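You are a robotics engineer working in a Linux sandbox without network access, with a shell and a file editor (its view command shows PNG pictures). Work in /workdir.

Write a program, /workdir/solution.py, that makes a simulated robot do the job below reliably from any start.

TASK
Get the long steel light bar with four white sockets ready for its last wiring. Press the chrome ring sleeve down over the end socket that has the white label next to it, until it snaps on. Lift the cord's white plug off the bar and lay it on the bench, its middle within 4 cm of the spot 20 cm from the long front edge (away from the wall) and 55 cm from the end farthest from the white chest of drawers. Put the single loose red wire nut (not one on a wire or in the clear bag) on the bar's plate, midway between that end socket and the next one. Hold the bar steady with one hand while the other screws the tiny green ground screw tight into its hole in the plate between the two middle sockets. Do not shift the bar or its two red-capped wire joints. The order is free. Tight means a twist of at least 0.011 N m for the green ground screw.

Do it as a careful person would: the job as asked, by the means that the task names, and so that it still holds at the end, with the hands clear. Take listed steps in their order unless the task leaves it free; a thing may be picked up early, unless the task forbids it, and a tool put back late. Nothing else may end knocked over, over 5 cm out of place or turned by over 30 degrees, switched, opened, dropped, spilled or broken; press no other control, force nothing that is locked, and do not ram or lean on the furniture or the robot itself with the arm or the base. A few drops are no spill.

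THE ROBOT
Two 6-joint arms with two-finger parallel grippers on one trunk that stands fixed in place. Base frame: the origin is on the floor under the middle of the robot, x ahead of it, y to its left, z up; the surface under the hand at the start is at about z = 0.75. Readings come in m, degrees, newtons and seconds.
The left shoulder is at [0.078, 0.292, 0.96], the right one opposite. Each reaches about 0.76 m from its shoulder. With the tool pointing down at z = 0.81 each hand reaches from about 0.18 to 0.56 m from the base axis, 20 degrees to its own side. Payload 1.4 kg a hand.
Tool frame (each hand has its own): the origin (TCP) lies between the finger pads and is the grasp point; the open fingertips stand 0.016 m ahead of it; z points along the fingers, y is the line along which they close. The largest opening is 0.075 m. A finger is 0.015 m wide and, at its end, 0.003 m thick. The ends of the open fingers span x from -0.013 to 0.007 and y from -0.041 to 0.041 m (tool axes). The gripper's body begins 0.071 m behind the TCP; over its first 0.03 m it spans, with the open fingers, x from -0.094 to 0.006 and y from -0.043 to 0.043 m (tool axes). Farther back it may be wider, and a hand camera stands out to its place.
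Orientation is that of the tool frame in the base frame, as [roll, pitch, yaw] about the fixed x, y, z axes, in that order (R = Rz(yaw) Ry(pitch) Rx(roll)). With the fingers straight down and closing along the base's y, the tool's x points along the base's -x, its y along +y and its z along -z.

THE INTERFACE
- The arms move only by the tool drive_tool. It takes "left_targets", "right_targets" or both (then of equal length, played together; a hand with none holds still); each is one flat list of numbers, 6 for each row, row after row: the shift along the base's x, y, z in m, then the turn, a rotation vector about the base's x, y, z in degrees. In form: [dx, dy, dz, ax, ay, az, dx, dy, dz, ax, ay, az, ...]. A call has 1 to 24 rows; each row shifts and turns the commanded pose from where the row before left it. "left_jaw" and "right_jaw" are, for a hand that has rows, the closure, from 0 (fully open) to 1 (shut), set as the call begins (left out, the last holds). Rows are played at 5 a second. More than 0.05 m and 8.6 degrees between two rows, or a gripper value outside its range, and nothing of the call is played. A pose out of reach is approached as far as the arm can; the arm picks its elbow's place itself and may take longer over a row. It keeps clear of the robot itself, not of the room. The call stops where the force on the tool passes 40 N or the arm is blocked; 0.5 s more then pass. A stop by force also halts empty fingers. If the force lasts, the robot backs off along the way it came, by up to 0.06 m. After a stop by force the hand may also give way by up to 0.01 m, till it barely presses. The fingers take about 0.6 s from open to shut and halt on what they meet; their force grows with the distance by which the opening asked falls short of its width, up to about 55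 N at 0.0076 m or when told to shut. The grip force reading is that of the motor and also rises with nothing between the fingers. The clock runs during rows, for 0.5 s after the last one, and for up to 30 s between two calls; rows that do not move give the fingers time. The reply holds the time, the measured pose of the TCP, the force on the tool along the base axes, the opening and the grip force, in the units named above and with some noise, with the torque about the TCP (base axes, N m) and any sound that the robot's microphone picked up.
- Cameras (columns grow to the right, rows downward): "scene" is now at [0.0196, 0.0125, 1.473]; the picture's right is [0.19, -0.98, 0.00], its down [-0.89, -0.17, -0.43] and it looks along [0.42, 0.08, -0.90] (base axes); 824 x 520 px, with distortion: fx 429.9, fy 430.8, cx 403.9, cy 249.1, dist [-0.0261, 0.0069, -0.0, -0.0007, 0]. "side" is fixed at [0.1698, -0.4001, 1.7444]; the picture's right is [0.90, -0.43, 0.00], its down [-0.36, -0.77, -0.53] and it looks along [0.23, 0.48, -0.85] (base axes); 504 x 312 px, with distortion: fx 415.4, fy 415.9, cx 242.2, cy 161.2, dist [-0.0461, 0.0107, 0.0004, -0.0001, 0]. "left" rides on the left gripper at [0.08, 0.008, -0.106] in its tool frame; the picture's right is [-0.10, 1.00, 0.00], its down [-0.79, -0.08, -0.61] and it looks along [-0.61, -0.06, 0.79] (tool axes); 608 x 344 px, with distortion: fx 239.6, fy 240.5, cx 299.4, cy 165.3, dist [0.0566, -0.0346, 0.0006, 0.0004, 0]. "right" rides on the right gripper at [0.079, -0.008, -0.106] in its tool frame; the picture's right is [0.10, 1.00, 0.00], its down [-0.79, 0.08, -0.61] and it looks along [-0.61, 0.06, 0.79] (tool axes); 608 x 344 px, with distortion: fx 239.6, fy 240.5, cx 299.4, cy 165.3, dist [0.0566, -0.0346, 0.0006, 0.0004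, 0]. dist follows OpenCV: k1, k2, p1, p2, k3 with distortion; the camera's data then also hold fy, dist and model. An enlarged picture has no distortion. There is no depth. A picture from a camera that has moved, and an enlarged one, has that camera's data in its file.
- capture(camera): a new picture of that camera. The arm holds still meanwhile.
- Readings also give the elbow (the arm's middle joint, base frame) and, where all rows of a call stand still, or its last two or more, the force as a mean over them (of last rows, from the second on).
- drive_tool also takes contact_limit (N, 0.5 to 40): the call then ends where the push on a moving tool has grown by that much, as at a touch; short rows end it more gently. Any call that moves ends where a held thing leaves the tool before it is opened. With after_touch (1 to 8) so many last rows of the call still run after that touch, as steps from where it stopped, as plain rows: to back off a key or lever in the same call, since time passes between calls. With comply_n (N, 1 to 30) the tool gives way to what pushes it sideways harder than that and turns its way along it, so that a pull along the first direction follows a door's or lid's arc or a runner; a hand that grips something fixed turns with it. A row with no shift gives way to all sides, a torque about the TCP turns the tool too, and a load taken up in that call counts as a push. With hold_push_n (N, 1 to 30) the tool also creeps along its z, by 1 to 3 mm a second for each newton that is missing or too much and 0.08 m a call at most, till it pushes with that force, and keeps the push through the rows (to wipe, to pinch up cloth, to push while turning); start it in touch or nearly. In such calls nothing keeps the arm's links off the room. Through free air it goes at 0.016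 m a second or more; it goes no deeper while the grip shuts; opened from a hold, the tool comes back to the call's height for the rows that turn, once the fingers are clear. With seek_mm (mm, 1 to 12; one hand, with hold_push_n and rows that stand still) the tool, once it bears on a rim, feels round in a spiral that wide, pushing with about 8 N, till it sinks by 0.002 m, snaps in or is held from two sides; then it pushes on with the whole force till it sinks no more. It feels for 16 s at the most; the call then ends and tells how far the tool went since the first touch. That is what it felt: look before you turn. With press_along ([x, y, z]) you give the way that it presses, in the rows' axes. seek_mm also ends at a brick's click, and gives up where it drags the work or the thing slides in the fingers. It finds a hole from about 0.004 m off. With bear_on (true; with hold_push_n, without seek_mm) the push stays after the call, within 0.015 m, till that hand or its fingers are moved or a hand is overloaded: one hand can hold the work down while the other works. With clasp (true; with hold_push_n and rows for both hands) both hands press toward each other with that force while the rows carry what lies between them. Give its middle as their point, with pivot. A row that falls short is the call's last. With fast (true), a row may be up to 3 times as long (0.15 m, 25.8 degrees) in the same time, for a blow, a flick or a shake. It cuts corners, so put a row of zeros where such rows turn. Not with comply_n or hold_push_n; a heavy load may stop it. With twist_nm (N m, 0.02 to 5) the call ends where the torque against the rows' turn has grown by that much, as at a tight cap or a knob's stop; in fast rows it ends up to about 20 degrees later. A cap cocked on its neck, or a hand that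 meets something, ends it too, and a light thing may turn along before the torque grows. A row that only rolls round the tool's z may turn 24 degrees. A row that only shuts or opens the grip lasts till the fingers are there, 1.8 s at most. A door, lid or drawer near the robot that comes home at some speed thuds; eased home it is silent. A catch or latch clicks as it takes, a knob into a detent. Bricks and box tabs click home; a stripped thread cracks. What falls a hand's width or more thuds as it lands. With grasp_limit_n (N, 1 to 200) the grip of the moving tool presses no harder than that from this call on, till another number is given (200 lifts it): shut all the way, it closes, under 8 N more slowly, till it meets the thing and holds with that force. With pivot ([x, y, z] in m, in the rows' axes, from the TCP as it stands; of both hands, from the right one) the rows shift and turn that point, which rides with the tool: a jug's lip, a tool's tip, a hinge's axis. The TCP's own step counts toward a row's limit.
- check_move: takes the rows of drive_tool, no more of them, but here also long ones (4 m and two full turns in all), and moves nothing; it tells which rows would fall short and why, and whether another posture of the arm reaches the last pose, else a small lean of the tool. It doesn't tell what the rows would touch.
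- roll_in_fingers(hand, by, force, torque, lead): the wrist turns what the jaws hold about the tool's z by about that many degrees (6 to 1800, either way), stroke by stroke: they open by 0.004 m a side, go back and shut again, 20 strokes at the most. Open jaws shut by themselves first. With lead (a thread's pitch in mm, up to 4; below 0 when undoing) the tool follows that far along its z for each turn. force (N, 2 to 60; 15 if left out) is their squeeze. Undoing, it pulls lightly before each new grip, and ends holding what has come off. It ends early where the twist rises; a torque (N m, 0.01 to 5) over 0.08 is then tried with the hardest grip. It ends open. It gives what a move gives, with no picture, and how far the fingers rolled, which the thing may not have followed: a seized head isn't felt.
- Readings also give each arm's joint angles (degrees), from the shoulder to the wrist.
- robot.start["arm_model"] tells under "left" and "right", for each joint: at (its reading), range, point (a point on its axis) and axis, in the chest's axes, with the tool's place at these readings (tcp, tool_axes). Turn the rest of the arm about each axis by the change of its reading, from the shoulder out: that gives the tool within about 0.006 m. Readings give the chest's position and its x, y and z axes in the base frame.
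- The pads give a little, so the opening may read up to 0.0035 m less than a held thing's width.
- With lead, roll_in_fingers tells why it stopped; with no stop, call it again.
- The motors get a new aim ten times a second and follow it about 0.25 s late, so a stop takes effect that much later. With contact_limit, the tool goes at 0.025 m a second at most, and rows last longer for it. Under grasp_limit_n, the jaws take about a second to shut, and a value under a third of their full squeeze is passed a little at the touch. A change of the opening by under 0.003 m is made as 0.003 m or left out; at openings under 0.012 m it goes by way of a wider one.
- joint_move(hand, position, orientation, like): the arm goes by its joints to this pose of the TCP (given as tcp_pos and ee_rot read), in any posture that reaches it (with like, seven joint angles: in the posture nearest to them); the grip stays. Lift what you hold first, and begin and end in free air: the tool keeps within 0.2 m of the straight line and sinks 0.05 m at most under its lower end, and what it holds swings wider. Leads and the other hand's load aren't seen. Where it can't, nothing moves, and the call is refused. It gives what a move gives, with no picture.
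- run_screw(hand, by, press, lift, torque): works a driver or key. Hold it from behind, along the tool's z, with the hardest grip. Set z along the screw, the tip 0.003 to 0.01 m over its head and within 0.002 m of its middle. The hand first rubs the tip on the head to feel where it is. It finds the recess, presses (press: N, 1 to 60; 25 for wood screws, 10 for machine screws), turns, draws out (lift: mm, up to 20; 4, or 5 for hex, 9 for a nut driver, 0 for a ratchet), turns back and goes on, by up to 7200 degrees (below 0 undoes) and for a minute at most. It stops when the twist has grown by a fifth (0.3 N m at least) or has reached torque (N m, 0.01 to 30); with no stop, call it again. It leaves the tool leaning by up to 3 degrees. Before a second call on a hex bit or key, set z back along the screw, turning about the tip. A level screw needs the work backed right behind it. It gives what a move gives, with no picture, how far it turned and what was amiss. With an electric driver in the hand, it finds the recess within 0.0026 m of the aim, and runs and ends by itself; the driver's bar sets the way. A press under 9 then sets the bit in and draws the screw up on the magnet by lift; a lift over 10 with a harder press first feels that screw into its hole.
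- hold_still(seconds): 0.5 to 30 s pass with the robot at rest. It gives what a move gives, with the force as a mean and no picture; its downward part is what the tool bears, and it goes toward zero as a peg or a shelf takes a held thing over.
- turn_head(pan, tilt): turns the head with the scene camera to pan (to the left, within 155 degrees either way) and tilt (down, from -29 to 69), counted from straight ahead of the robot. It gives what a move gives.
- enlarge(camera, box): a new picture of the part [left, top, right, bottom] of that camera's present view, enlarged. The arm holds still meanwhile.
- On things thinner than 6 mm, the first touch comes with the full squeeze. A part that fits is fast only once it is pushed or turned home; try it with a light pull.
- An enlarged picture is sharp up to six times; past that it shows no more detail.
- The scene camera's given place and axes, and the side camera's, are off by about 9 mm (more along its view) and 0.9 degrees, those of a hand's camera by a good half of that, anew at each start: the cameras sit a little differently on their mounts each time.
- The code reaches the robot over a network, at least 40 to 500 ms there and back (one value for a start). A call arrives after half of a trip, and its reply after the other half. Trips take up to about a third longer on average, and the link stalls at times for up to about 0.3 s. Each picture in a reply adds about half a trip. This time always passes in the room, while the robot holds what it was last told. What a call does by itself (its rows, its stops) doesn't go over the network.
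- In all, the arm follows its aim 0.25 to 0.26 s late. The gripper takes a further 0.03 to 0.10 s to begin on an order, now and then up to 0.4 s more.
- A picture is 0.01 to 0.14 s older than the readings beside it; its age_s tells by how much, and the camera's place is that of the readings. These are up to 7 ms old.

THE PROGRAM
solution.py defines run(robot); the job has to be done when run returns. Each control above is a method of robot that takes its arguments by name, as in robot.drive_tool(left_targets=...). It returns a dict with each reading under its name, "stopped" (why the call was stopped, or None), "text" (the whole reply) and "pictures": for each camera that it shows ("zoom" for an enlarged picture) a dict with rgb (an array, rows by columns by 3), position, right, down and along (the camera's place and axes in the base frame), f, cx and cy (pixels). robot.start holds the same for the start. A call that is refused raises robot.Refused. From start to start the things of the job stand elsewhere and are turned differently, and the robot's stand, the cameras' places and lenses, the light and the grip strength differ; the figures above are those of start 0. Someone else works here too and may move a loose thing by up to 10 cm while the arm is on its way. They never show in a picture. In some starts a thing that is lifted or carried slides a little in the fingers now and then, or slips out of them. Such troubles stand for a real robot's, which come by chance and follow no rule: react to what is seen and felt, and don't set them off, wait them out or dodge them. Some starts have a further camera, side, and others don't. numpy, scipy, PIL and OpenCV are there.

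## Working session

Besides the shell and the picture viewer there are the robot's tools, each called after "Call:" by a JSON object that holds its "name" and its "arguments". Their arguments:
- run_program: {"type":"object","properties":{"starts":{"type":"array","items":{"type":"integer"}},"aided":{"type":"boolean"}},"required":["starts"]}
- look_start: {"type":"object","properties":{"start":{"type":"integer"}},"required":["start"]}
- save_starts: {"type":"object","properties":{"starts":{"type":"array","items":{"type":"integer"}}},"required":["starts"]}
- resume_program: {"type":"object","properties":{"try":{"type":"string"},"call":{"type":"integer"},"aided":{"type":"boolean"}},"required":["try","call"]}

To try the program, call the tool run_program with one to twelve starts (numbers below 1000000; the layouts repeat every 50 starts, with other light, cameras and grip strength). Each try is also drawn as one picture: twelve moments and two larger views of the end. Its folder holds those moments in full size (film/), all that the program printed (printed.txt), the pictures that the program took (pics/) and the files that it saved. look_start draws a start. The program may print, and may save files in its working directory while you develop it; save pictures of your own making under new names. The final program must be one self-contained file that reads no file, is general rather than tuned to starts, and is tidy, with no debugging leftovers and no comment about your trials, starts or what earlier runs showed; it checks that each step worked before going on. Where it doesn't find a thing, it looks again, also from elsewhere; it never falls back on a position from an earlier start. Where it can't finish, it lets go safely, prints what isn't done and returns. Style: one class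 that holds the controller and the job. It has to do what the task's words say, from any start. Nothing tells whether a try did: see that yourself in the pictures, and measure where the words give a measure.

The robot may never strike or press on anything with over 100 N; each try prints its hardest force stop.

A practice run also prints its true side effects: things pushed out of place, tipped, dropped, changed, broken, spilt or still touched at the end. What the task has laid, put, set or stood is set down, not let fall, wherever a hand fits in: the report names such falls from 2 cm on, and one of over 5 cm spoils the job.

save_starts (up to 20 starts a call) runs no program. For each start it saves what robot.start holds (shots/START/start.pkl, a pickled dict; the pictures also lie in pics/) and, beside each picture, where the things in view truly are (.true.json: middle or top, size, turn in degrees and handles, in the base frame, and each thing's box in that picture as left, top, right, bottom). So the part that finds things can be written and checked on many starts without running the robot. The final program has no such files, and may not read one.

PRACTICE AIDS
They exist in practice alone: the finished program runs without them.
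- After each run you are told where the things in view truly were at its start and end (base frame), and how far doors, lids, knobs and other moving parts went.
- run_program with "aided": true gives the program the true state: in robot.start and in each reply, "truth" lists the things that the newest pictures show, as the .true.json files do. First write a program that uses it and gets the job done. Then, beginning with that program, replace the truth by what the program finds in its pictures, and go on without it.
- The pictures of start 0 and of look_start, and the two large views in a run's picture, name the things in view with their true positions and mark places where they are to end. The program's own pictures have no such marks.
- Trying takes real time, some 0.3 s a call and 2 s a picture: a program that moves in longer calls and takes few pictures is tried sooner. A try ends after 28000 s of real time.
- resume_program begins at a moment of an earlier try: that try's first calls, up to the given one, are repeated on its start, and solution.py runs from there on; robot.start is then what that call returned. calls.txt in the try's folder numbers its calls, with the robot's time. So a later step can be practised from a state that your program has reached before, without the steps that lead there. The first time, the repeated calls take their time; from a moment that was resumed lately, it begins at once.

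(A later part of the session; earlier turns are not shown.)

```bash
cd /workdir; wc -l job.py; sed -n 1,420p job.py
```

```text
1495 job.py
"""Gets the light bar ready for its last wiring: ground screw, chrome sleeve, plug and wire nut."""
from contextlib import suppress
from itertools import product
from types import SimpleNamespace as Record

import cv2
import numpy as np
from scipy.spatial.transform import Rotation

MM = 0.001
UP = np.array([0.0, 0.0, 1.0])
STILL = np.zeros(6)

# The bench, and the plug's spot on it. The chest of drawers stands at its right end.
BENCH = 0.75
CLEAR = BENCH + 0.115
SPOT_FROM_FRONT = 0.20
SPOT_FROM_LEFT_END = 0.55

# The bar, in its own frame: x along it toward the label, z up from the bench.
SOCKETS = np.array([-217.5, -72.5, 72.5, 217.5]) * MM
SOCKET_TOP = 40.5 * MM
PLATE = 1.5 * MM
GROUND_HOLE = np.array([-24 * MM, -12.7 * MM, PLATE])
LABEL = np.array([179 * MM, -27.65 * MM, PLATE])
FLANGE = np.array([185 * MM, -52.2 * MM, PLATE])
NUT_SPOT = np.array([SOCKETS[2:].mean(), -3 * MM, PLATE])
SLEEVE_SEAT = np.array([SOCKETS[3], 0, 21 * MM])
PAST_THE_LEADS = -27 * MM
STROKE = (120, 58)  # The hand's yaws on the bar between which the fingers clear the socket and the leads.

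# The small parts.
SCREW_HEIGHT = 6 * MM
SCREW_GRIP = 4.6 * MM  # How far below its top the fingertips take it: past its washer, short of its tip.
SLEEVE_RADIUS = 25 * MM
SLEEVE_HEIGHT = 22 * MM
NUT_RADIUS = 7 * MM
NUT_HEIGHT = 24 * MM
PLUG_MIDDLE = 8.5 * MM

# The gripper, in the tool's frame.
TIP = 16 * MM
PAD_FRONT = 5.5 * MM
SCREW_LEAN = 25
PINCH = np.array([5.4, 0, 16.85]) * MM  # At that lean: on the screw's axis and level with the pads' low corners.
OPEN = 75 * MM
PAD_CORNERS = np.array([[PAD_FRONT, side * OPEN / 2, TIP] for side in (-1, 1)])
JOINTS = [0, 1, 3, 4, 5, 6]
JOINT_STIFFNESS = np.array([80, 80, 80, 40, 10, 10])


class Failed(Exception):
    """A step can't be finished."""


class Slipped(Failed):
    """A thing isn't in the fingers where it should be."""


# ---------------------------------------------------------------- geometry

def rigid(place=(0, 0, 0), turn=np.eye(3)):
    pose = np.eye(4)
    pose[:3, :3], pose[:3, 3] = turn, place
    return pose


def spin(vector):
    return Rotation.from_rotvec(vector).as_matrix()


def about_z(degrees):
    return spin(np.radians(degrees) * UP)


def rotvec(turn):
    return Rotation.from_matrix(turn).as_rotvec()


def put(pose, points):
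    return np.asarray(points, float) @ pose[:3, :3].T + pose[:3, 3]


def heading(vector):
    return np.degrees(np.arctan2(vector[1], vector[0]))


def level(degrees):
    return about_z(degrees)[:, 0]


def wrap(degrees, period=360):
    return (degrees + period / 2) % period - period / 2


def size(vector):
    return float(np.linalg.norm(vector))


def motion(twist, pivot):
    """The rigid motion that turns about the pivot by twist[3:] and shifts by twist[:3]."""
    turn = spin(twist[3:])
    return rigid(pivot - turn @ pivot + twist[:3], turn)


def tool_at(tip, yaw, lean=0.0, toward=None):
    """The tool's pose with its fingertips at tip, its camera looking to yaw and its fingers leaning."""
    axis = np.cross(level(yaw if toward is None else toward), UP)
    turn = spin(np.radians(lean) * axis) @ about_z(yaw) @ np.diag([-1.0, 1.0, -1.0])
    return rigid(np.asarray(tip) - TIP * turn[:, 2], turn)


def tip_of(pose):
    return put(pose, TIP * UP)


def yaw_of(pose):
    return heading(-pose[:3, 0])


def forward(arm, angles):
    """The tool's pose at these joint angles, and how it shifts and turns with each of them."""
    pose, points, axes = np.eye(4), [], []
    for point, axis, angle in zip(arm.points, arm.axes, angles - arm.zero):
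        points.append(put(pose, point))
        axes.append(pose[:3, :3] @ axis)
        pose = pose @ motion(np.r_[0, 0, 0, angle * axis], point)
    pose = pose @ arm.home
    return pose, np.vstack([np.cross(axes, pose[:3, 3] - points).T, np.transpose(axes)])


def difference(goal, pose):
    return np.r_[goal[:3, 3] - pose[:3, 3], rotvec(goal[:3, :3] @ pose[:3, :3].T)]


def inverse(arm, goal, angles):
    """The joint angles that come nearest to the goal, and by how much they miss it."""
    scale = np.array([1, 1, 1, 0.3, 0.3, 0.3])
    for _ in range(40):
        pose, jacobian = forward(arm, angles)
        miss, jacobian = scale * difference(goal, pose), scale[:, None] * jacobian
        if size(miss) < 1e-6:
            break
        step = np.linalg.solve(jacobian.T @ jacobian + 1e-6 * np.eye(6), jacobian.T @ miss)
        angles = np.clip(angles + step * min(1, 0.3 / np.abs(step).max()), *arm.limits.T)
    return angles, size(miss)


# ---------------------------------------------------------------- pictures

def make_view(picture):
    """A picture without distortion, with its camera's pose (x right, y down, z ahead)."""
    rgb, f, cx, cy = picture["rgb"], picture["f"], picture["cx"], picture["cy"]
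    if "dist" in picture:
        lens = np.array([[f, 0, cx], [0, picture.get("fy", f), cy], [0, 0, 1]])
        ideal = np.array([[f, 0, cx], [0, f, cy], [0, 0, 1]])
        maps = cv2.initUndistortRectifyMap(lens, picture["dist"], None, ideal, rgb.shape[1::-1], cv2.CV_32FC1)
        rgb = cv2.remap(rgb, *maps, cv2.INTER_CUBIC, borderMode=cv2.BORDER_REPLICATE)
    axes = Rotation.from_matrix(np.transpose([picture[k] for k in ("right", "down", "along")])).as_matrix()
    return Record(rgb=rgb, f=f, centre=np.array([cx, cy]), pose=rigid(picture["position"], axes),
                  hidden=np.zeros(rgb.shape[:2], bool))


def project(view, points):
    local = (np.asarray(points) - view.pose[:3, 3]) @ view.pose[:3, :3]
    return view.centre + view.f * local[..., :2] / np.maximum(local[..., 2:], 1e-3)


def rays(view, pixels):
    flat = (np.asarray(pixels, float) - view.centre) / view.f
    return np.concatenate([flat, np.ones_like(flat[..., :1])], -1) @ view.pose[:3, :3].T


def on_level(view, pixels, z):
    ray = rays(view, pixels)
    return view.pose[:3, 3] + ray * (z - view.pose[2, 3]) / np.minimum(ray[..., 2:], -1e-3)


def sample(image, pixels, method=cv2.INTER_LINEAR):
    pixels = pixels.astype(np.float32)
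    return np.concatenate([cv2.remap(image, part, None, method)
                           for part in np.array_split(pixels, len(pixels) // 30000 + 1)])


def visible(view, pixels):
    inside = np.all((pixels > 2) & (pixels < np.array(view.hidden.shape[::-1]) - 3), -1)
    column, row = np.where(inside[..., None], pixels, 0).round().astype(int).T
    return inside & ~view.hidden[row, column].T


def gradients(view):
    """The slope of the picture's brightness, or of its tint (if it has one) where that is steeper."""
    def slope_of(image):
        return np.dstack([cv2.Sobel(image, cv2.CV_32F, 1, 0), cv2.Sobel(image, cv2.CV_32F, 0, 1)]) / 8

    slope = slope_of(cv2.GaussianBlur(np.sqrt(view.rgb.astype(np.float32).mean(2) + 4), (0, 0), 0.8))
    if hasattr(view, "tint"):
        tint = slope_of(view.tint)
        slope = np.where(np.linalg.norm(tint, axis=2, keepdims=True) > np.linalg.norm(slope, axis=2, keepdims=True),
                         tint, slope)
    slope[view.hidden] = 0
    return slope


def doubled(vectors, floor=0.0):
    """Directions with their angle doubled, so that opposite ones agree; short ones fade out."""
    x, y = vectors[..., 0], vectors[..., 1]
    return np.stack([x * x - y * y, 2 * x * y], -1) / (x * x + y * y + floor ** 2 + 1e-12)[..., None]


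# An outline is an array with a row for each edge point: its place, its tangent and its weight.

def circle(centre, radius, count, weight=1.0):
    angle = np.linspace(0, 2 * np.pi, count, endpoint=False) + 0.1
    out = np.c_[np.cos(angle), np.sin(angle), 0 * angle]
    return np.c_[centre + radius * out, np.cross(UP, out), np.full(count, weight)]


def polyline(corners, spacing, weight=1.0):
    rows = []
    for a, b in zip(np.array(corners[:-1], float), np.array(corners[1:], float)):
        count = max(1, round(size(b - a) / spacing))
        rows += [np.r_[a + (b - a) * (k + 0.5) / count, (b - a) / size(b - a), weight] for k in range(count)]
    return np.array(rows)


def placed(outline, pose):
    return np.c_[put(pose, outline[:, :3]), outline[:, 3:6] @ pose[:3, :3].T, outline[:, 6]]


def facing(outline, centre, eye):
    """Which points of a circle lie on the side that is turned to the eye."""
    return ((outline[:, :2] - centre[:2]) * (eye[:2] - outline[:, :2])).sum(1) > 0


def wall_lines(foot, radius, heights, eye, weight):
    """The two outermost lines of an upright cylinder, as seen from the eye."""
    half = np.degrees(np.arccos(min(1, radius / size((eye - foot)[:2]))))
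    return [polyline([foot + radius * level(heading(eye - foot) + side * half) + z * UP for z in heights], 5 * MM, weight)
            for side in (-1, 1)]


def bar_outline(pose, view):
    """The edges of the bar that the camera can see."""
    eye, parts = put(np.linalg.inv(pose), view.pose[:3, 3]), []
    for x in SOCKETS:
        top = np.array([x, 0, SOCKET_TOP])
        far, near = circle(top, 17 * MM, 28, 1.5), circle(top, 16.45 * MM, 28)
        parts += [far[~facing(far, top, eye)], near[facing(near, top, eye)], circle(top, 14.75 * MM, 28, 1.5)]
        parts += wall_lines(top * [1, 1, 0], 17.05 * MM, (8 * MM, 38 * MM), eye, 1.5)
    parts += [circle(GROUND_HOLE, 1.95 * MM, 10), circle([-2.3 * MM, 1.7 * MM, PLATE], 1.45 * MM, 8, 0.7)]
    label = [LABEL + [x * 25.4 * MM, y * 14.25 * MM, 0] for x, y in ((-1, -1), (1, -1), (1, 1), (-1, 1), (-1, -1))]
    parts.append(polyline(label, 5 * MM, 1.5))
    for side in (-1, 1):
        foot = 0 if side * eye[1] > 52 * MM else PLATE
        for y, z, weight in ((52.2 * MM, 8.3 * MM, 0.9), (52 * MM, foot, 0.4)):
            parts.append(polyline([(x * MM, side * y, z) for x in (-241, 241)], 8 * MM, weight))
        parts.append(polyline([(side * 241 * MM, y * MM, PLATE) for y in (-45, 45)], 6.5 * MM))
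        for x in (166, 169.7):
            parts.append(polyline([(side * x * MM, y * MM, PLATE) for y in (-8.5, 3.5)], 3 * MM))
    outline = np.vstack(parts)
    for x in SOCKETS:
        sight, socket = eye - outline[:, :3], [x, 0] - outline[:, :2]
        nearest = np.clip((socket * sight[:, :2]).sum(1) / (sight[:, :2] ** 2).sum(1),
                          0, np.maximum((SOCKET_TOP - outline[:, 2]) / sight[:, 2], 0))
        clear = np.linalg.norm(socket - nearest[:, None] * sight[:, :2], axis=1) > 16.5 * MM
        outline = outline[clear | (outline[:, 2] > SOCKET_TOP - MM)]
    return placed(outline, pose)


def screw_outline(pose, view):
    """The edges of the screw's hexagon head and washer; the pose is that of the middle of its top."""
    eye = put(np.linalg.inv(pose), view.pose[:3, 3])
    corners = [4.355 * MM * level(angle) for angle in range(30, 400, 60)]
    foot = polyline([corner - 2.46 * MM * UP for corner in corners], 0.6 * MM, 0.5)
    washer = np.vstack([circle(-depth * MM * UP, 4.45 * MM, 40, 0.7) for depth in (2.46, 3.18)])
    turned_to_eye = (np.cross(foot[:, 3:6], UP) * (eye - foot[:, :3])).sum(1) > 0.2 * size(eye)
    return placed(np.vstack([polyline(corners, 0.6 * MM), foot[turned_to_eye],
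                             washer[facing(washer, np.zeros(3), eye)]]), pose)


def sleeve_outline(pose, view):
    """The edges of the sleeve; the pose is that of the middle of its lower end."""
    eye, foot = put(np.linalg.inv(pose), view.pose[:3, 3]), np.zeros(3)
    outside, lip = circle(foot, SLEEVE_RADIUS, 60), circle(1.5 * MM * UP, SLEEVE_RADIUS - 2.2 * MM, 60, 0.5)
    rim = [circle(SLEEVE_HEIGHT * UP, SLEEVE_RADIUS - wall, 70, weight) for wall, weight in ((0.8 * MM, 1), (0, 0.7))]
    return placed(np.vstack([*rim, outside[facing(outside, foot, eye)], lip[~facing(lip, foot, eye)]]), pose)


def plug_outline(pose, view):
    """The edges of the plug as it lies flat; the pose is that of its middle, with x toward the prongs."""
    eye, lines = put(np.linalg.inv(pose), view.pose[:3, 3]) / MM, []
    for back, front, half, top in ((-7.8, 7, 10.3, 6.3), (7, 9, 11.4, 7.2), (-24, -8.5, 7.8, 4.8)):
        lines.append([(back, half, top), (front, half, top), (front, -half, top), (back, -half, top)])
    lines.append([(-24, -7.8, 4.8), (-24, 7.8, 4.8)])
    lines += [[(x, -8.5, 5.6), (x, 8.5, 5.6)] for x in (-18.5, -15.2, -11.9)]
    prongs = [[(13, y, z), (24.5, y, z)] for y in (-6.35, 6.35) for z in (-3.2, 3.2) if z > 0 or abs(eye[1]) > 25]
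    return placed(np.vstack([polyline(np.array(line) * MM, 1.5 * MM, 1 + (line in prongs))
                             for line in lines + prongs]), pose)


def nut_hull(pose, view):
    """The pixels round the wire nut; the pose is that of its middle, with z toward its closed end."""
    rims = [circle(z * NUT_HEIGHT / 2 * UP, radius, 16)[:, :3] for z, radius in ((-1, NUT_RADIUS), (1, 4.6 * MM))]
    return cv2.convexHull(project(view, put(pose, np.vstack(rims))).astype(np.float32))[:, 0]


def seen_edges(view, outline):
    """Where the outline's points lie in the picture, their normals there and their pixels per metre."""
    pixels = project(view, outline[:, :3])
    along = project(view, outline[:, :3] + 1e-4 * outline[:, 3:6]) - pixels
    length = np.linalg.norm(along, axis=1) + 1e-9
    return pixels, along[:, ::-1] * [-1, 1] / length[:, None], length * 1e4


def moved_pixels(view, points, twists, pivot):
    """The points' pixels after each of these motions."""
    turns = (view.pose[:3, :3].T @ spin(twists[:, 3:])).astype(np.float32)
    origins = ((pivot + twists[:, :3] - view.pose[:3, 3]) @ view.pose[:3, :3]).astype(np.float32)
    local = (points - pivot).astype(np.float32) @ turns.transpose(0, 2, 1) + origins[:, None]
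    return view.centre.astype(np.float32) + np.float32(view.f) * local[..., :2] / np.maximum(local[..., 2:], 1e-3)


def search(view, slope, outline, pivot, spread, count, random):
    """Anneals a swarm of guesses, in units of the spread, toward the best match of edge directions."""
    pixels, normals, scale = seen_edges(view, outline)
    near = np.flatnonzero(np.all((pixels > -40) & (pixels < np.array(slope.shape[1::-1]) + 40), 1))
    guesses = random.normal(size=(count, spread.shape[1]))
    guesses[0] = 0
    if len(near) < 8:
        return guesses[0]
    wanted = doubled(normals) * (outline[:, 6] * np.sqrt(scale / np.median(scale[near])))[:, None]
    directions, jitter = doubled(slope, 0.15), 0.35 * (6000 / max(count, 6000)) ** 0.3
    for blur, keep, children in ((4, 400, 10), (3, 200, 12), (2.2, 120, 16), (1.6, 60, 24), (1.1, 30, 30),
                                 (0.8, 10, 60), (0.6, 1, 0)):
        used = random.permutation(near)[:max(120, 2000000 // len(guesses))]
        field = cv2.GaussianBlur(directions, (0, 0), blur)
        score = np.concatenate([
            np.einsum("npk,pk->n", sample(field, moved_pixels(view, outline[used, :3], part @ spread.T, pivot)),
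                      wanted[used].astype(np.float32))
            for part in np.array_split(guesses, len(guesses) // 4000 + 1)])
        best = guesses[np.argsort(0.004 * (guesses ** 2).sum(1) - score / max(score.max(), 1e-6))[:keep]]
        young = np.repeat(best, children, 0)
        apart = best[random.integers(keep, size=len(young))] - best[random.integers(keep, size=len(young))]
        young += (0.25 * apart * random.random((len(young), 1))
                  + jitter * random.normal(size=young.shape) * random.random((len(young), 1)))
        guesses, jitter = np.vstack([best, young]), jitter * 0.6
    return guesses[0]


def nearest_edges(view, slope, outline, reach):
    """The picture's edge next to each point of the outline, sought along its normal."""
    pixels, normals, _ = seen_edges(view, outline)
    steps = np.arange(-reach, reach + 0.01, 0.25)
    probes = sample(slope, pixels[:, None] + normals[:, None] * steps[:, None], cv2.INTER_CUBIC)
    across = np.abs((probes * normals[:, None]).sum(2))
    along = np.abs((probes * (normals[:, None, ::-1] * [1, -1])).sum(2))
    peak = (across > 2 * along) & (across > 0.05)
    peak[:, 1:-1] &= (across[:, 1:-1] >= across[:, :-2]) & (across[:, 1:-1] > across[:, 2:])
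    peak[:, [0, -1]] = False
    strength = peak * np.sqrt(across) * np.exp(-0.5 * (steps / (0.7 * reach)) ** 2)
    shown = visible(view, pixels)
    return pixels + normals * steps[strength.argmax(1), None], normals, shown & peak.any(1), shown


def fit(view, outline, pivot, spread, random, count=6000, slack=1.0):
    """Moves the outline onto the picture's edges. The spread's columns are the twists it may make.

    Gives the motion, its information matrix, the count of points that match and their share of those in view.
    """
    slope = gradients(view)
    guess = search(view, slope, outline, pivot, spread, count, random) if count else np.zeros(spread.shape[1])
    information, matched, shown = np.zeros((6, 6)), 0, np.zeros(1)
    for reach in (3, 2, 1.5, 1.5):
        edges, normals, found, shown = nearest_edges(
            view, slope, placed(outline, motion(spread @ guess, pivot)), reach * slack)
        if found.sum() < 6:
            break
        for _ in range(3):
            twists = spread @ guess + np.vstack([np.zeros(6), 1e-3 * np.eye(6)])
            gaps = ((moved_pixels(view, outline[found, :3], twists, pivot) - edges[found]) * normals[found]).sum(2)
            jacobian, gap = (gaps[1:] - gaps[0]).T / 1e-3, gaps[0]
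            weight = outline[found, 6] / (1 + (gap / (0.5 * slack)) ** 2) / (0.7 * slack) ** 2
            information = jacobian.T @ (jacobian * weight[:, None])
            guess = guess - np.linalg.solve(spread.T @ information @ spread + np.eye(len(guess)),
                                            spread.T @ jacobian.T @ (weight * gap) + guess)
        matched = int((np.abs(gap) < 0.7 * slack).sum())
    return Record(twist=spread @ guess, motion=motion(spread @ guess, pivot), information=information,
                  matched=matched, share=matched / max(1, shown.sum()))


def level_grid(middle, reach, step, z):
    """Points on a level plane; rows run along y and columns along x."""
    x, y = np.meshgrid(*(np.arange(m - r, m + r, step) for m, r in zip(middle, reach)))
    return np.dstack([x, y, np.full_like(x, z)])


def ring_response(view, grid, radii):
    """How well level circles of these radii round each grid point follow the picture's edges."""
    step = grid[0, 1, 0] - grid[0, 0, 0]
    pixels = project(view, grid)
    flat = Record(rgb=sample(view.rgb, pixels, cv2.INTER_CUBIC), hidden=~visible(view, pixels))
    directions = doubled(gradients(flat), 0.15)
    half = int(max(radii) / step) + 3
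    offsets = np.dstack(np.meshgrid(*[np.arange(-half, half + 1.0)] * 2))
    band = sum(np.exp(-0.5 * (np.linalg.norm(offsets, axis=2) - radius / step) ** 2) for radius in radii)
    kernel = (doubled(offsets) * (band / band.sum())[..., None]).astype(np.float32)
    return sum(cv2.filter2D(directions[..., k], -1, kernel[..., k]) for k in range(2))


def fit_bar(view, poses, shift, random, count):
    """The bar's best fit near these poses, either way round; its distance is less sure than its direction."""
    sight = poses[0][:3, 3] - view.pose[:3, 3]
    spread = np.diag([shift, shift, shift, 0.015, 0.015, 3 * shift])
    spread[:3, :3] += 2.5 * shift * np.outer(sight, sight) / (sight @ sight)
    poses = [pose @ rigid(turn=about_z(way)) for pose in poses for way in (0, 180)]
    return best_fit(view, bar_outline, poses, spread, random, count, 1)


def find_bar(view, random):
```

```bash
cd /workdir; sed -n 420,900p job.py
```

```text
def find_bar(view, random):
    """The bar's pose from four rings in a row; its label and holes tell which way round it lies."""
    step = 2 * MM
    grid = level_grid((0.5, 0), (0.4, 0.7), step, BENCH + SOCKET_TOP)
    rings = cv2.dilate(np.clip(ring_response(view, grid, [16 * MM]), 0, 0.5), np.ones((3, 3)))
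    guesses = []
    for yaw, scale in product(np.arange(0, 180, 1.0), (0.975, 1, 1.025)):
        total = sum(cv2.warpAffine(rings, np.c_[np.eye(2), -x / step * level(yaw)[:2]], rings.shape[::-1])
                    for x in scale * SOCKETS)
        guesses.append((total.max(), yaw, grid[np.unravel_index(total.argmax(), total.shape)]))
    poses = []
    for _, yaw, middle in sorted(guesses, key=lambda guess: -guess[0]):
        pose = rigid(middle - SOCKET_TOP * UP, about_z(yaw))
        if all(size(difference(pose, other) * [1, 1, 1, 0, 0, 0.3]) > 0.04 for other in poses):
            poses.append(pose)
    best = fit_bar(view, poses[:3], 4 * MM, random, 2000).pose
    return fit_bar(view, [best @ rigid([2 * x, 0, 0]) for x in (0, *SOCKETS[1:3])], 4 * MM, random, 3000).pose


def blobs(mask):
    """The connected parts of a mask, the largest first, each as an array of its pixels."""
    count, labels = cv2.connectedComponents(mask.astype(np.uint8))
    areas = np.bincount(labels.ravel())
    order = sorted(range(1, count), key=lambda k: -areas[k])[:40]
    return [np.argwhere(labels == k)[:, ::-1].astype(float) for k in order]


def tint(view, colour):
    """How far each pixel leans to red, yellow or green, beyond the picture's own cast."""
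    r, g, b = np.moveaxis(cv2.GaussianBlur(view.rgb.astype(np.float32), (0, 0), 0.7 + view.f / 2000), 2, 0)
    more, less = {"red": (r, g), "yellow": (g, b), "green": (g, r)}[colour]
    lead = (more - less) / (more + less + 10)
    return (lead - np.median(lead)) * ~view.hidden


def flattened(view, image, grid):
    """The image as it falls on a level grid; zero where the camera doesn't see."""
    pixels = project(view, grid)
    return sample(image, pixels) * visible(view, pixels)


def peaks(score, count, apart):
    """The indices of the highest points of a map that lie some way apart."""
    tops = np.argwhere(score >= cv2.dilate(score, np.ones((2 * apart + 1,) * 2)))
    return [tuple(top) for top in tops[np.argsort(-score[tuple(tops.T)])[:count]]]


def best_fit(view, outline_of, poses, spread, random, count, slack):
    """Fits a thing's outline from each of these poses and gives the fit that matches most."""
    best = None
    for pose in poses:
        result = fit(view, outline_of(pose, view), pose[:3, 3], spread, random, count, slack)
        if best is None or result.matched > best.matched:
            best, best.pose = result, result.motion @ pose
    return best


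def find_sleeve(view, near, reach, random):
    """The sleeve's pose on the bench, or None."""
    grid = level_grid(near, (reach + 0.04,) * 2, 1.5 * MM, BENCH + SLEEVE_HEIGHT)
    rings = ring_response(view, grid, [SLEEVE_RADIUS - 0.4 * MM])
    poses = [rigid(grid[top] - SLEEVE_HEIGHT * UP) for top in peaks(rings, 3, 10)]
    best = best_fit(view, sleeve_outline, poses, np.diag([2, 2, 2, 10, 10, 0]) * MM, random, 2000, 1.5)
    return best.pose if best.matched > 70 and best.share > 0.44 else None


def find_plug(view, near, reach, random):
    """The pose of the plug, found by its two brass prongs, or None."""
    yellow = tint(view, "yellow")
    grid = level_grid(near, (reach + 0.03,) * 2, MM, BENCH + PLUG_MIDDLE + 1.5 * MM)
    flat = flattened(view, np.clip(yellow, -0.02, 0.15), grid).astype(np.float32)
    offsets, yaws, scores = np.dstack(np.meshgrid(*[np.arange(-26.0, 27)] * 2)), np.arange(0, 360, 10), []
    for yaw in yaws:
        x, y = np.moveaxis(offsets @ about_z(yaw)[:2, :2], 2, 0)
        strips = [np.exp(-((y - at) / 1.5) ** 2) * (abs(x - 18) < 7) for at in (-6.35, 6.35, 0)]
        one, other, gap, body = (cv2.filter2D(flat, -1, strip / strip.sum())
                                 for strip in strips + [(abs(x + 2) < 8) & (abs(y) < 9)])
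        scores.append(np.minimum(one, other) - 0.5 * gap - 0.5 * abs(body))
    scores = np.array(scores)
    poses = []
    for top in peaks(scores.max(0), 3, 8):
        yaw, middle = yaws[scores[(slice(None), *top)].argmax()], grid[top] - 1.5 * MM * UP
        poses += [rigid(middle, about_z(yaw)), rigid(middle + 35 * MM * level(yaw), about_z(yaw + 180))]
    view.tint = 10 * yellow
    best = best_fit(view, plug_outline, poses, np.diag([3, 3, 1, 40, 40, 130]) * MM, random, 3000, 1.5)
    del view.tint
    return best.pose if scores.max() > 0.015 and best.matched > 45 and best.share > 0.4 else None


def find_cord(view, bar, along):
    """The point where the white cord passes this place along the bar, in front of the sockets, or None."""
    x, y = np.meshgrid(np.arange(-12, 13) * MM, np.arange(-55, -8, 0.5) * MM)
    bright, best = np.log(view.rgb.astype(np.float32).mean(2) + 4), (0.08, None)
    for slope in np.arange(-0.4, 0.41, 0.05):
        pixels = project(view, put(bar, np.dstack([along + x, y + slope * x, np.full_like(x, 4.5 * MM)])))
        across = np.median(sample(bright, pixels), axis=1)
        ridge = np.minimum(across[7:-15], across[15:-7]) - np.maximum(across[:-22], across[22:])
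        ridge = np.convolve(ridge, np.ones(3) / 3, "same") * visible(view, pixels)[11:-11].all(1)
        if ridge.max() > best[0]:
            best = ridge.max(), put(bar, [along, y[11 + ridge.argmax(), 0], PLATE])
    return best[1]


def strongest_line(score, grid, headings):
    """The level line along which a map's score adds up highest: its normal, its offset and that sum."""
    lines = []
    for normal in map(level, headings):
        offsets = (grid @ normal).ravel()
        sums = np.convolve(np.bincount(((offsets - offsets.min()) / (3 * MM)).astype(int), score.ravel()), [1, 2, 1], "same")
        lines.append((normal, offsets.min() + (sums.argmax() + 0.5) * 3 * MM, sums.max() / 4))
    return max(lines, key=lambda line: line[2])


def find_spot(views):
    """The plug's spot, from the white band along the bench's front and from its left end, or None."""
    def brighter(grid, *shifts):
        """By how much the views show each grid point brighter than all its neighbours at these shifts."""
        total = 0
        for view in views:
            grey = view.rgb.astype(np.float32).mean(2) + 4
            here, *beside = (flattened(view, grey, grid + shift) for shift in (0, *shifts))
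            lead = np.log(np.maximum(here, 1) / np.maximum(np.max(beside, 0), 1))
            total = total + np.clip(lead - 0.1, 0, 0.4) * np.all(beside, 0)
        return total

    grid, ahead, left = level_grid((0.15, 0), (0.15, 1.2), 3 * MM, BENCH), level(0), level(90)
    inward, front, band = strongest_line(brighter(grid, 16 * MM * ahead, -16 * MM * ahead), grid, np.arange(-8, 8, 0.2))
    grid = level_grid((front + 0.5, 0.75), (0.22, 0.25), 3 * MM, BENCH)
    leftward, end, step = strongest_line(brighter(grid - 4 * MM * left, 8 * MM * left), grid, [heading(inward) + 90])
    if band < 20 or step < 12:
        return None
    return (front - 6 * MM + SPOT_FROM_FRONT) * inward + (end - SPOT_FROM_LEFT_END) * leftward + BENCH * UP


def find_nuts(view, favour):
    """The red things of a wire nut's size and shape, the likeliest first; an upright fit gets this head start."""
    red, found = tint(view, "red"), []
    for patch in blobs(red > 0.2):
        left, top = np.maximum(patch.min(0).astype(int) - 20, 0)
        mask = np.zeros((np.ptp(patch, axis=0).astype(int) + 41)[::-1], np.uint8)
        cv2.fillConvexPoly(mask, cv2.convexHull((patch - [left, top]).astype(np.int32)), 1)
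        aim = np.argwhere(mask).mean(0)[::-1] + [left, top]
        lying = [about_z(yaw) @ spin([0, np.radians(95), 0]) for yaw in range(0, 360, 15)]
        options = []
        for turn, z in [(np.eye(3), NUT_HEIGHT / 2)] + [(turn, NUT_RADIUS - MM) for turn in lying]:
            pose = rigid(on_level(view, aim, BENCH + z), turn)
            moments = cv2.moments(nut_hull(pose, view))
            shift = aim - np.array([moments["m10"], moments["m01"]]) / max(moments["m00"], 1e-6)
            pose = rigid(on_level(view, aim + shift, BENCH + z), turn)
            model = cv2.fillConvexPoly(0 * mask, (16 * (nut_hull(pose, view) - [left, top])).astype(np.int32), 1, 8, 4)
            options.append(Record(pose=pose, upright=z > NUT_RADIUS, share=(model & mask).sum() / (model | mask).sum()))
        found.append(max(options, key=lambda option: option.share + favour * option.upright))
    return sorted((nut for nut in found if nut.share > 0.5), key=lambda nut: -nut.share)


def find_screw(view, near, reach, _):
    """The rough pose of the top of the green screw, from the greenest speck of its size, or None."""
    green, best = tint(view, "green"), (0, None)
    blue = view.rgb[..., 2] > 1.15 * view.rgb[..., 1]
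    for patch in blobs((green > 0.08) & ~blue):
        place = on_level(view, patch.mean(0), BENCH + 4.5 * MM)
        across = np.sqrt(len(patch)) * size(place - view.pose[:3, 3]) / view.f
        strength = sample(green, patch[None]).max()
        if 3 * MM < across < 13 * MM and size((place - near)[:2]) < reach and strength > best[0]:
            best = strength, rigid(place + 1.5 * MM * UP)
    return best[1]


def fit_screw(view, guess, random):
    """The top of the screw, leaning like the guess and about as far off, from a close picture, or None."""
    green = tint(view, "green")
    marks = np.argwhere((green > max(0.03, 0.3 * np.percentile(green, 99.5))) & ~view.hidden)[:, ::-1]
    if len(marks) < 30:
        return None
    view.tint = 30 * green
    ray = rays(view, np.median(marks, 0))
    ray /= size(ray)
    top = view.pose[:3, 3] + ray * size(guess[:3, 3] - view.pose[:3, 3]) + 0.5 * MM * guess[:3, 2]
    spread = np.diag([0.8 * MM, 0.8 * MM, 0.8 * MM, 0.015, 0.015, 0.2])
    spread[:3, :3] += 1.5 * MM * np.outer(ray, ray)
    poses = [rigid(top, guess[:3, :3] @ about_z(yaw)) for yaw in (0, 20, 40)]
    best = best_fit(view, screw_outline, poses, spread, random, 4000, 1.3)
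    return best.pose[:3, 3] if best.share > 0.48 and best.matched > 22 else None


def pad_corner(view, guess, inward):
    """The pixel of a dark fingertip's inner corner in front of a plain, bright ground, or None."""
    grey = cv2.resize(view.rgb.astype(np.float32).mean(2), None, fx=3, fy=3, interpolation=cv2.INTER_CUBIC)
    column, row = np.meshgrid(np.arange(grey.shape[1]), np.arange(grey.shape[0]))
    window = (np.abs(column - 3 * guess[0]) < 0.33 * view.f) & (np.abs(row - 3 * guess[1]) < 0.33 * view.f)
    dark, bright = np.percentile(grey[window], [1, 60])
    _, labels = cv2.connectedComponents(((grey < (dark + bright) / 2) & window).astype(np.uint8))
    foot = labels[row[window].max()]
    if bright < dark + 40 or not foot.any():
        return None
    finger = labels == np.bincount(foot[foot > 0]).argmax()
    corner = np.argmax(np.where(finger, 0.8 * inward * column - row, -np.inf))
    x, y = column.flat[corner], row.flat[corner]
    ground = (np.hypot(column - x, row - y) < 0.09 * view.f) & (row < y - 0.02 * view.f)
    if not ground.any() or grey[ground].min() < dark + 0.7 * (bright - dark):
        return None
    return (np.array([x, y]) + 0.5) / 3 - 0.5


def gripper_hulls(width):
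    """Corner points of the two fingers and of the gripper's body."""
    finger = np.array([(6, 0, 16), (-8, 0, 16), (6, 4, 16), (-8, 4, 16), (-39, 0, -21), (-59, 0, -47),
                       (6, 9, -15), (6, 18, -32), (6, 24, -64), (6, 0, -64), (-59, 24, -64)]) * MM
    body = np.array([(x, y, z) for x in (-94, 6) for y in (-43, 43) for z in (-68, -80)]) * MM
    return [(finger + [0, width / 2, 0]) * [1, side, 1] for side in (-1, 1)] + [body]


class Job:
    def __init__(self, robot):
        self.robot = robot
        self.now = dict(robot.start)
        self.random = np.random.default_rng(0)
        self.left, self.right = self.model_arm("left"), self.model_arm("right")
        self.bar = self.overview = self.head = self.gaze = self.spot = None
        self.other_nuts = []
        self.plate_error = 0.0
        self.name_things()

    def name_things(self):
        """The loose things, each with the hand that takes it, its finder and its last known pose."""
        self.plug = Record(name="plug", arm=self.left, find=find_plug, zoom=2, pose=None)
        self.screw = Record(name="ground screw", arm=self.left, find=find_screw, zoom=2.5, pose=None)
        self.sleeve = Record(name="sleeve", arm=self.right, find=find_sleeve, zoom=2, pose=None)
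        self.nut = Record(name="wire nut", arm=self.right, find=self.find_nut, zoom=2, pose=None)

    # ------------------------------------------------------------ the arms

    def model_arm(self, name):
        """An arm's kinematics and camera mount. Its errors are six joint offsets and a shift."""
        model = self.now["arm_model"][name]
        chest = rigid(self.now["chest position"], np.transpose(self.now["chest axes"]))
        axes = np.array(model["axis"])[JOINTS] @ chest[:3, :3].T
        home = chest @ rigid(model["tcp"], np.transpose(model["tool_axes"]))
        home[:3, :3] = Rotation.from_matrix(home[:3, :3]).as_matrix()
        whole = make_view(self.now["pictures"][name])
        lens = np.linalg.inv(home) @ whole.pose
        zero = np.radians(model["at"])[JOINTS]
        return Record(name=name, points=put(chest, model["point"])[JOINTS], zero=zero, home=home,
                      axes=axes / np.linalg.norm(axes, axis=1, keepdims=True),
                      limits=np.radians(model["range"])[JOINTS], lens=lens, mount=lens, reading=home,
                      errors=np.zeros(9), seen_at=zero, whole=whole, holds=0.0, calibrated=False,
                      doubt=np.diag(np.r_[np.radians([1.2, 0.8, 0.8, 0.8, 0.8, 3.5]), [0.012, 0.012, 0.008]] ** 2))

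    def call(self, control, **arguments):
        reply = getattr(self.robot, control)(**arguments)
        self.now.update(reply)
        for arm in (self.left, self.right):
            if arm.name + "_tcp_pos" in reply:
                turn = Rotation.from_euler("xyz", reply[arm.name + "_ee_rot"], degrees=True).as_matrix()
                arm.reading = rigid(reply[arm.name + "_tcp_pos"], turn)
        return reply

    def read(self, arm, what):
        return np.array(self.now[f"{arm.name}_{what}"])

    def angles(self, arm):
        """The joint angles as they truly stand."""
        return inverse(arm, arm.reading, np.radians(self.read(arm, "joint angles"))[JOINTS])[0] + arm.errors[:6]

    def pose(self, arm):
        """The tool's true pose."""
        return rigid(arm.errors[6:]) @ forward(arm, self.angles(arm))[0]

    def tip(self, arm):
        return tip_of(self.pose(arm))

    def solve(self, arm, goal):
        """The true joint angles for a true pose, and by how much they miss it."""
        goal = rigid(-arm.errors[6:]) @ goal
        bearing = heading(goal[:3, 3] - arm.points[0])
        roll, sense = np.clip(wrap(heading(-goal[:3, 0]) - bearing), -110, 110), arm.axes[0, 2]
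        return inverse(arm, goal, np.radians([sense * bearing, 45, 90, 45, 90, -sense * roll]))

    def reachable(self, arm, goal):
        """Whether the pose is in reach with the elbow well bent; a straight arm reads its friction as a large force."""
        angles, miss = self.solve(arm, goal)
        read = angles - arm.errors[:6]
        room = np.degrees(np.minimum(read - arm.limits[:, 0], arm.limits[:, 1] - read))
        return miss < 1e-4 and room.min() > 2 and np.degrees(read[2]) > 35

    def as_read(self, arm, goal):
        """What the readings say when the tool truly stands at the goal."""
        angles, _ = self.solve(arm, goal)
        return (forward(arm, angles - arm.errors[:6])[0] @ np.linalg.inv(forward(arm, angles)[0])
                @ rigid(-arm.errors[6:]) @ goal)

    def in_reach(self, arm, pose, height=0.0, least=0):
        """The pose raised by a height and leant about its fingertips, away from the shoulder, till it is in reach."""
        pose = rigid(height * UP) @ pose
        axis = np.cross(level(self.bearing(arm, tip_of(pose))), UP)
        for lean in np.radians(np.arange(least, 45)):
            goal = motion(np.r_[0, 0, 0, lean * axis], tip_of(pose)) @ pose
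            if self.reachable(arm, goal):
                return goal
        raise Failed(f"the {arm.name} hand can't reach {np.round(tip_of(pose), 2)}")

    def least_lean(self, arm, places):
        """The least lean toward the camera's side with which all these fingertip places and yaws are in reach."""
        for lean in range(40):
            if all(self.reachable(arm, tool_at(tip, yaw, lean)) for tip, yaw in places):
                return lean + 1
        raise Failed(f"the {arm.name} hand can't reach {np.round(places[0][0], 2)}")

    def bearing(self, arm, point):
        return heading(point - arm.points[0])

    def play(self, arm, rows, width=None, **options):
        """Plays rows of shifts and turns (m and radians), up to the first stop."""
        rows = np.reshape(rows, (-1, 6)) * [1, 1, 1, *[np.degrees(1)] * 3]
        if width is not None:
            options[arm.name + "_jaw"] = float(np.clip(1 - width / OPEN, 0, 1))
        for first in range(0, len(rows), 24):
            reply = self.call("drive_tool", **{arm.name + "_targets": rows[first:first + 24].ravel().tolist()}, **options)
            if reply["stopped"]:
                break
        if arm.holds and reply["stopped"]:
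            self.call("hold_still", seconds=1)
        if self.read(arm, "width") < 0.55 * arm.holds:
            arm.holds = 0.0
            raise Slipped(f"the {arm.name} hand has lost its hold")
        return reply

    def move(self, arm, *goals, step=0.025, rest=1, **options):
        """Moves in straight lines through true poses."""
        rows, last = [], arm.reading
        for goal in goals:
            aim = self.as_read(arm, goal)
            way = difference(aim, last)
            count = int(np.ceil(max(size(way[:3]) / step, size(way[3:]) / min(0.12, 6 * step), 1)))
            rows, last = rows + [way / count] * count, aim
        return self.play(arm, rows + [STILL] * rest, **options)

    def settle(self, arm, goal, aside=1.0 * MM, height=1.0 * MM, tries=14):
        """Creeps up on a pose against the joints' friction; tells whether the fingertips got there."""
        for left in range(tries, -1, -1):
            miss, turn = tip_of(goal) - self.tip(arm), difference(goal, self.pose(arm))[3:]
            turn = turn * (size(turn) > np.radians(1.5))
            if size(miss[:2]) < aside and abs(miss[2]) < height and not turn.any():
                return True
            count = int(np.clip(size(miss) / (2 * MM), 3, 10))
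            if left and self.play(arm, [0.6 * np.r_[miss, turn] / count] * count + [STILL])["stopped"]:
                raise Failed(f"the {arm.name} hand is held up")
        return False

    def swing(self, arm, goal, **options):
        """Goes through free air by the joints, so that every pose on the way is in reach."""
        start, end = self.angles(arm), self.solve(arm, goal)[0]
        count = int(np.abs(end - start).max() / np.radians(4)) + 1
        poses = [forward(arm, start + (end - start) * k / count - arm.errors[:6])[0] for k in range(count + 1)]
        rows = []
        for before, after in zip(poses, poses[1:]):
            way = difference(after, before)
            parts = int(max(size(way[:3]) / 0.04, size(way[3:]) / 0.14)) + 1
            rows += [way / parts] * parts
        return self.play(arm, rows + [STILL], **options)

    def overhead(self, arm, pose):
        """A pose near this one that clears all on the bench and keeps the wrist away from the lamp at its back."""
        tip = tip_of(pose)
        if self.bar is not None:
            tip = tip - max(0, self.on_bar(tip)[1] + 0.01) * level(self.bearing(arm, tip))
        least = np.clip(150 * (size((tip - arm.points[0])[:2]) - 0.36), 0, 22)
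        return self.in_reach(arm, tool_at(tip, yaw_of(pose)), max(0, CLEAR - tip[2]), least)

    def rise(self, arm, by):
        """Steers the fingertips straight up, out of touch."""
        start = self.tip(arm)
        for _ in range(16):
            way = self.tip(arm) - start
            if way[2] > by:
                return
            self.play(arm, [np.r_[np.clip(-0.5 * way[:2], -2 * MM, 2 * MM), 4 * MM, 0, 0, 0] / 4] * 4 + [STILL])
        raise Failed(f"the {arm.name} hand doesn't come free")

    def withdraw(self, arm, height=0.062):
        """Takes the fingertips up to about this height over the bench, drawing the wrist back on the way."""
        if self.tip(arm)[2] < BENCH + min(0.035, height - 0.012):
            self.rise(arm, 5 * MM)
        start = self.pose(arm)
        rise = BENCH + height - tip_of(start)[2]
        for _ in range(3):
            if self.tip(arm)[2] < BENCH + height - 0.008:
                self.move(arm, self.in_reach(arm, start, rise, 120 * rise), step=0.008)

    def travel(self, arm, goal, width=None):
        """Takes an empty hand up, across and down to the goal."""
        if size((tip_of(goal) - self.tip(arm))[:2]) > 0.02 or abs(wrap(yaw_of(goal) - yaw_of(self.pose(arm)))) > 15:
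            self.withdraw(arm)
            if self.tip(arm)[2] < CLEAR - 0.015:
                self.swing(arm, self.overhead(arm, self.pose(arm)))
            if tip_of(goal)[2] < CLEAR - 0.015:
                self.swing(arm, self.overhead(arm, goal), width=width)
        self.swing(arm, goal, width=width)

    def park(self, arm, aside=0.44):
        """Takes a hand up and to its own side, out of the head's view of the work."""
        tip = np.array([0.3, aside * np.sign(arm.points[0, 1]), BENCH + 0.2])
        if size(tip - self.tip(arm)) > 0.04:
            self.travel(arm, self.in_reach(arm, tool_at(tip, self.bearing(arm, tip))))

    def nudge(self, arm, height):
        """Shifts the hand's aim slowly up or down; the joints' friction swallows the first few millimetres."""
        count = int(np.clip(abs(height) / (0.7 * MM), 4, 10))
        self.play(arm, [np.r_[height / count * UP, 0, 0, 0]] * count + [STILL] * 2)

    def lower(self, arm, point, target, pace, tolerance):
        """Steers a point that rides with the tool slowly down to the target or to a touch; gives its miss then."""
        miss = put(self.pose(arm), point) - target
        slack, mark, sank = 12 * MM, miss[2], True
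        for _ in range(50):
            if miss[2] < pace / 2 or slack < 0 or self.read(arm, "ft_force")[2] > 6:
                break
            free = miss[2] > 2.5 * MM
            steer = np.clip(-0.5 * miss[:2], -2 * MM, 2 * MM) * (free or sank)
            down = np.clip(0.35 * miss[2], pace, 3 * MM) * (not free or size(miss[:2]) < tolerance + 0.15 * miss[2])
            if self.play(arm, [np.r_[steer, -down, 0, 0, 0] / 4] * 4 + [STILL])["stopped"]:
                break
            before, miss = miss, put(self.pose(arm), point) - target
            sank, slack = miss[2] < before[2] - 0.2 * MM, slack - down
            if miss[2] < mark - 0.7 * MM:
                slack, mark = 7 * MM + pace, miss[2]
        return miss

    def touch_down(self, arm):
        """Lowers the hand till it rests on something; gives its pose at the touch."""
        poses = [self.pose(arm)]
        for _ in range(10):
            self.nudge(arm, -5 * MM)
            poses.append(self.pose(arm))
            if len(poses) > 2 and tip_of(poses[-3])[2] - tip_of(poses[-1])[2] < 1.3 * MM:
                self.nudge(arm, 5 * MM)
                return poses[-3]
        raise Failed(f"the {arm.name} hand finds nothing to rest on")

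    def grip(self, arm, force, narrowest, widest):
        """Shuts the fingers on something of about the expected width."""
        self.play(arm, [STILL] * 7, 0, grasp_limit_n=force)
        width = float(self.read(arm, "width"))
        if not narrowest < width < widest:
            raise Slipped(f"the {arm.name} hand's grip has missed")
        arm.holds = width

    def release(self, arm, width):
        arm.holds = 0.0
        self.play(arm, [STILL] * 4, min(width, OPEN))

    def let_go(self, arm):
        """Sets down whatever the hand holds, opens it a little and draws it back."""
        with suppress(Failed):
            if arm.holds and self.tip(arm)[2] > BENCH + 0.015:
                depth = self.tip(arm)[2] - BENCH - 3 * MM
                self.move(arm, rigid(-depth * UP) @ self.pose(arm), step=0.004, contact_limit=5)
        self.release(arm, float(self.read(arm, "width")) + (0.014 if arm.holds else 0.004))
        with suppress(Failed):
            self.withdraw(arm)

    # ------------------------------------------------------------ the cameras

    def look(self, arm, at=None, zoom=1.0):
        """A picture from a hand, enlarged round a point if one is given."""
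        if at is None:
            view = make_view(self.call("capture", camera=arm.name)["pictures"][arm.name])
        else:
            whole = arm.whole
            whole.pose = self.pose(arm) @ arm.mount
            view = self.enlarged(arm.name, whole, at, zoom)
        view.pose = self.pose(arm) @ arm.mount
        hidden = np.zeros(view.hidden.shape, np.uint8)
        for hull in gripper_hulls(float(self.read(arm, "width"))):
            corners = cv2.convexHull(project(view, put(self.pose(arm), hull)).astype(np.int32))
            cv2.fillConvexPoly(hidden, corners, 1)
        view.hidden = cv2.dilate(hidden, np.ones((5, 5))) > 0
        return view

    def enlarged(self, camera, whole, at, zoom):
        frame = np.array(whole.rgb.shape[1::-1])
```

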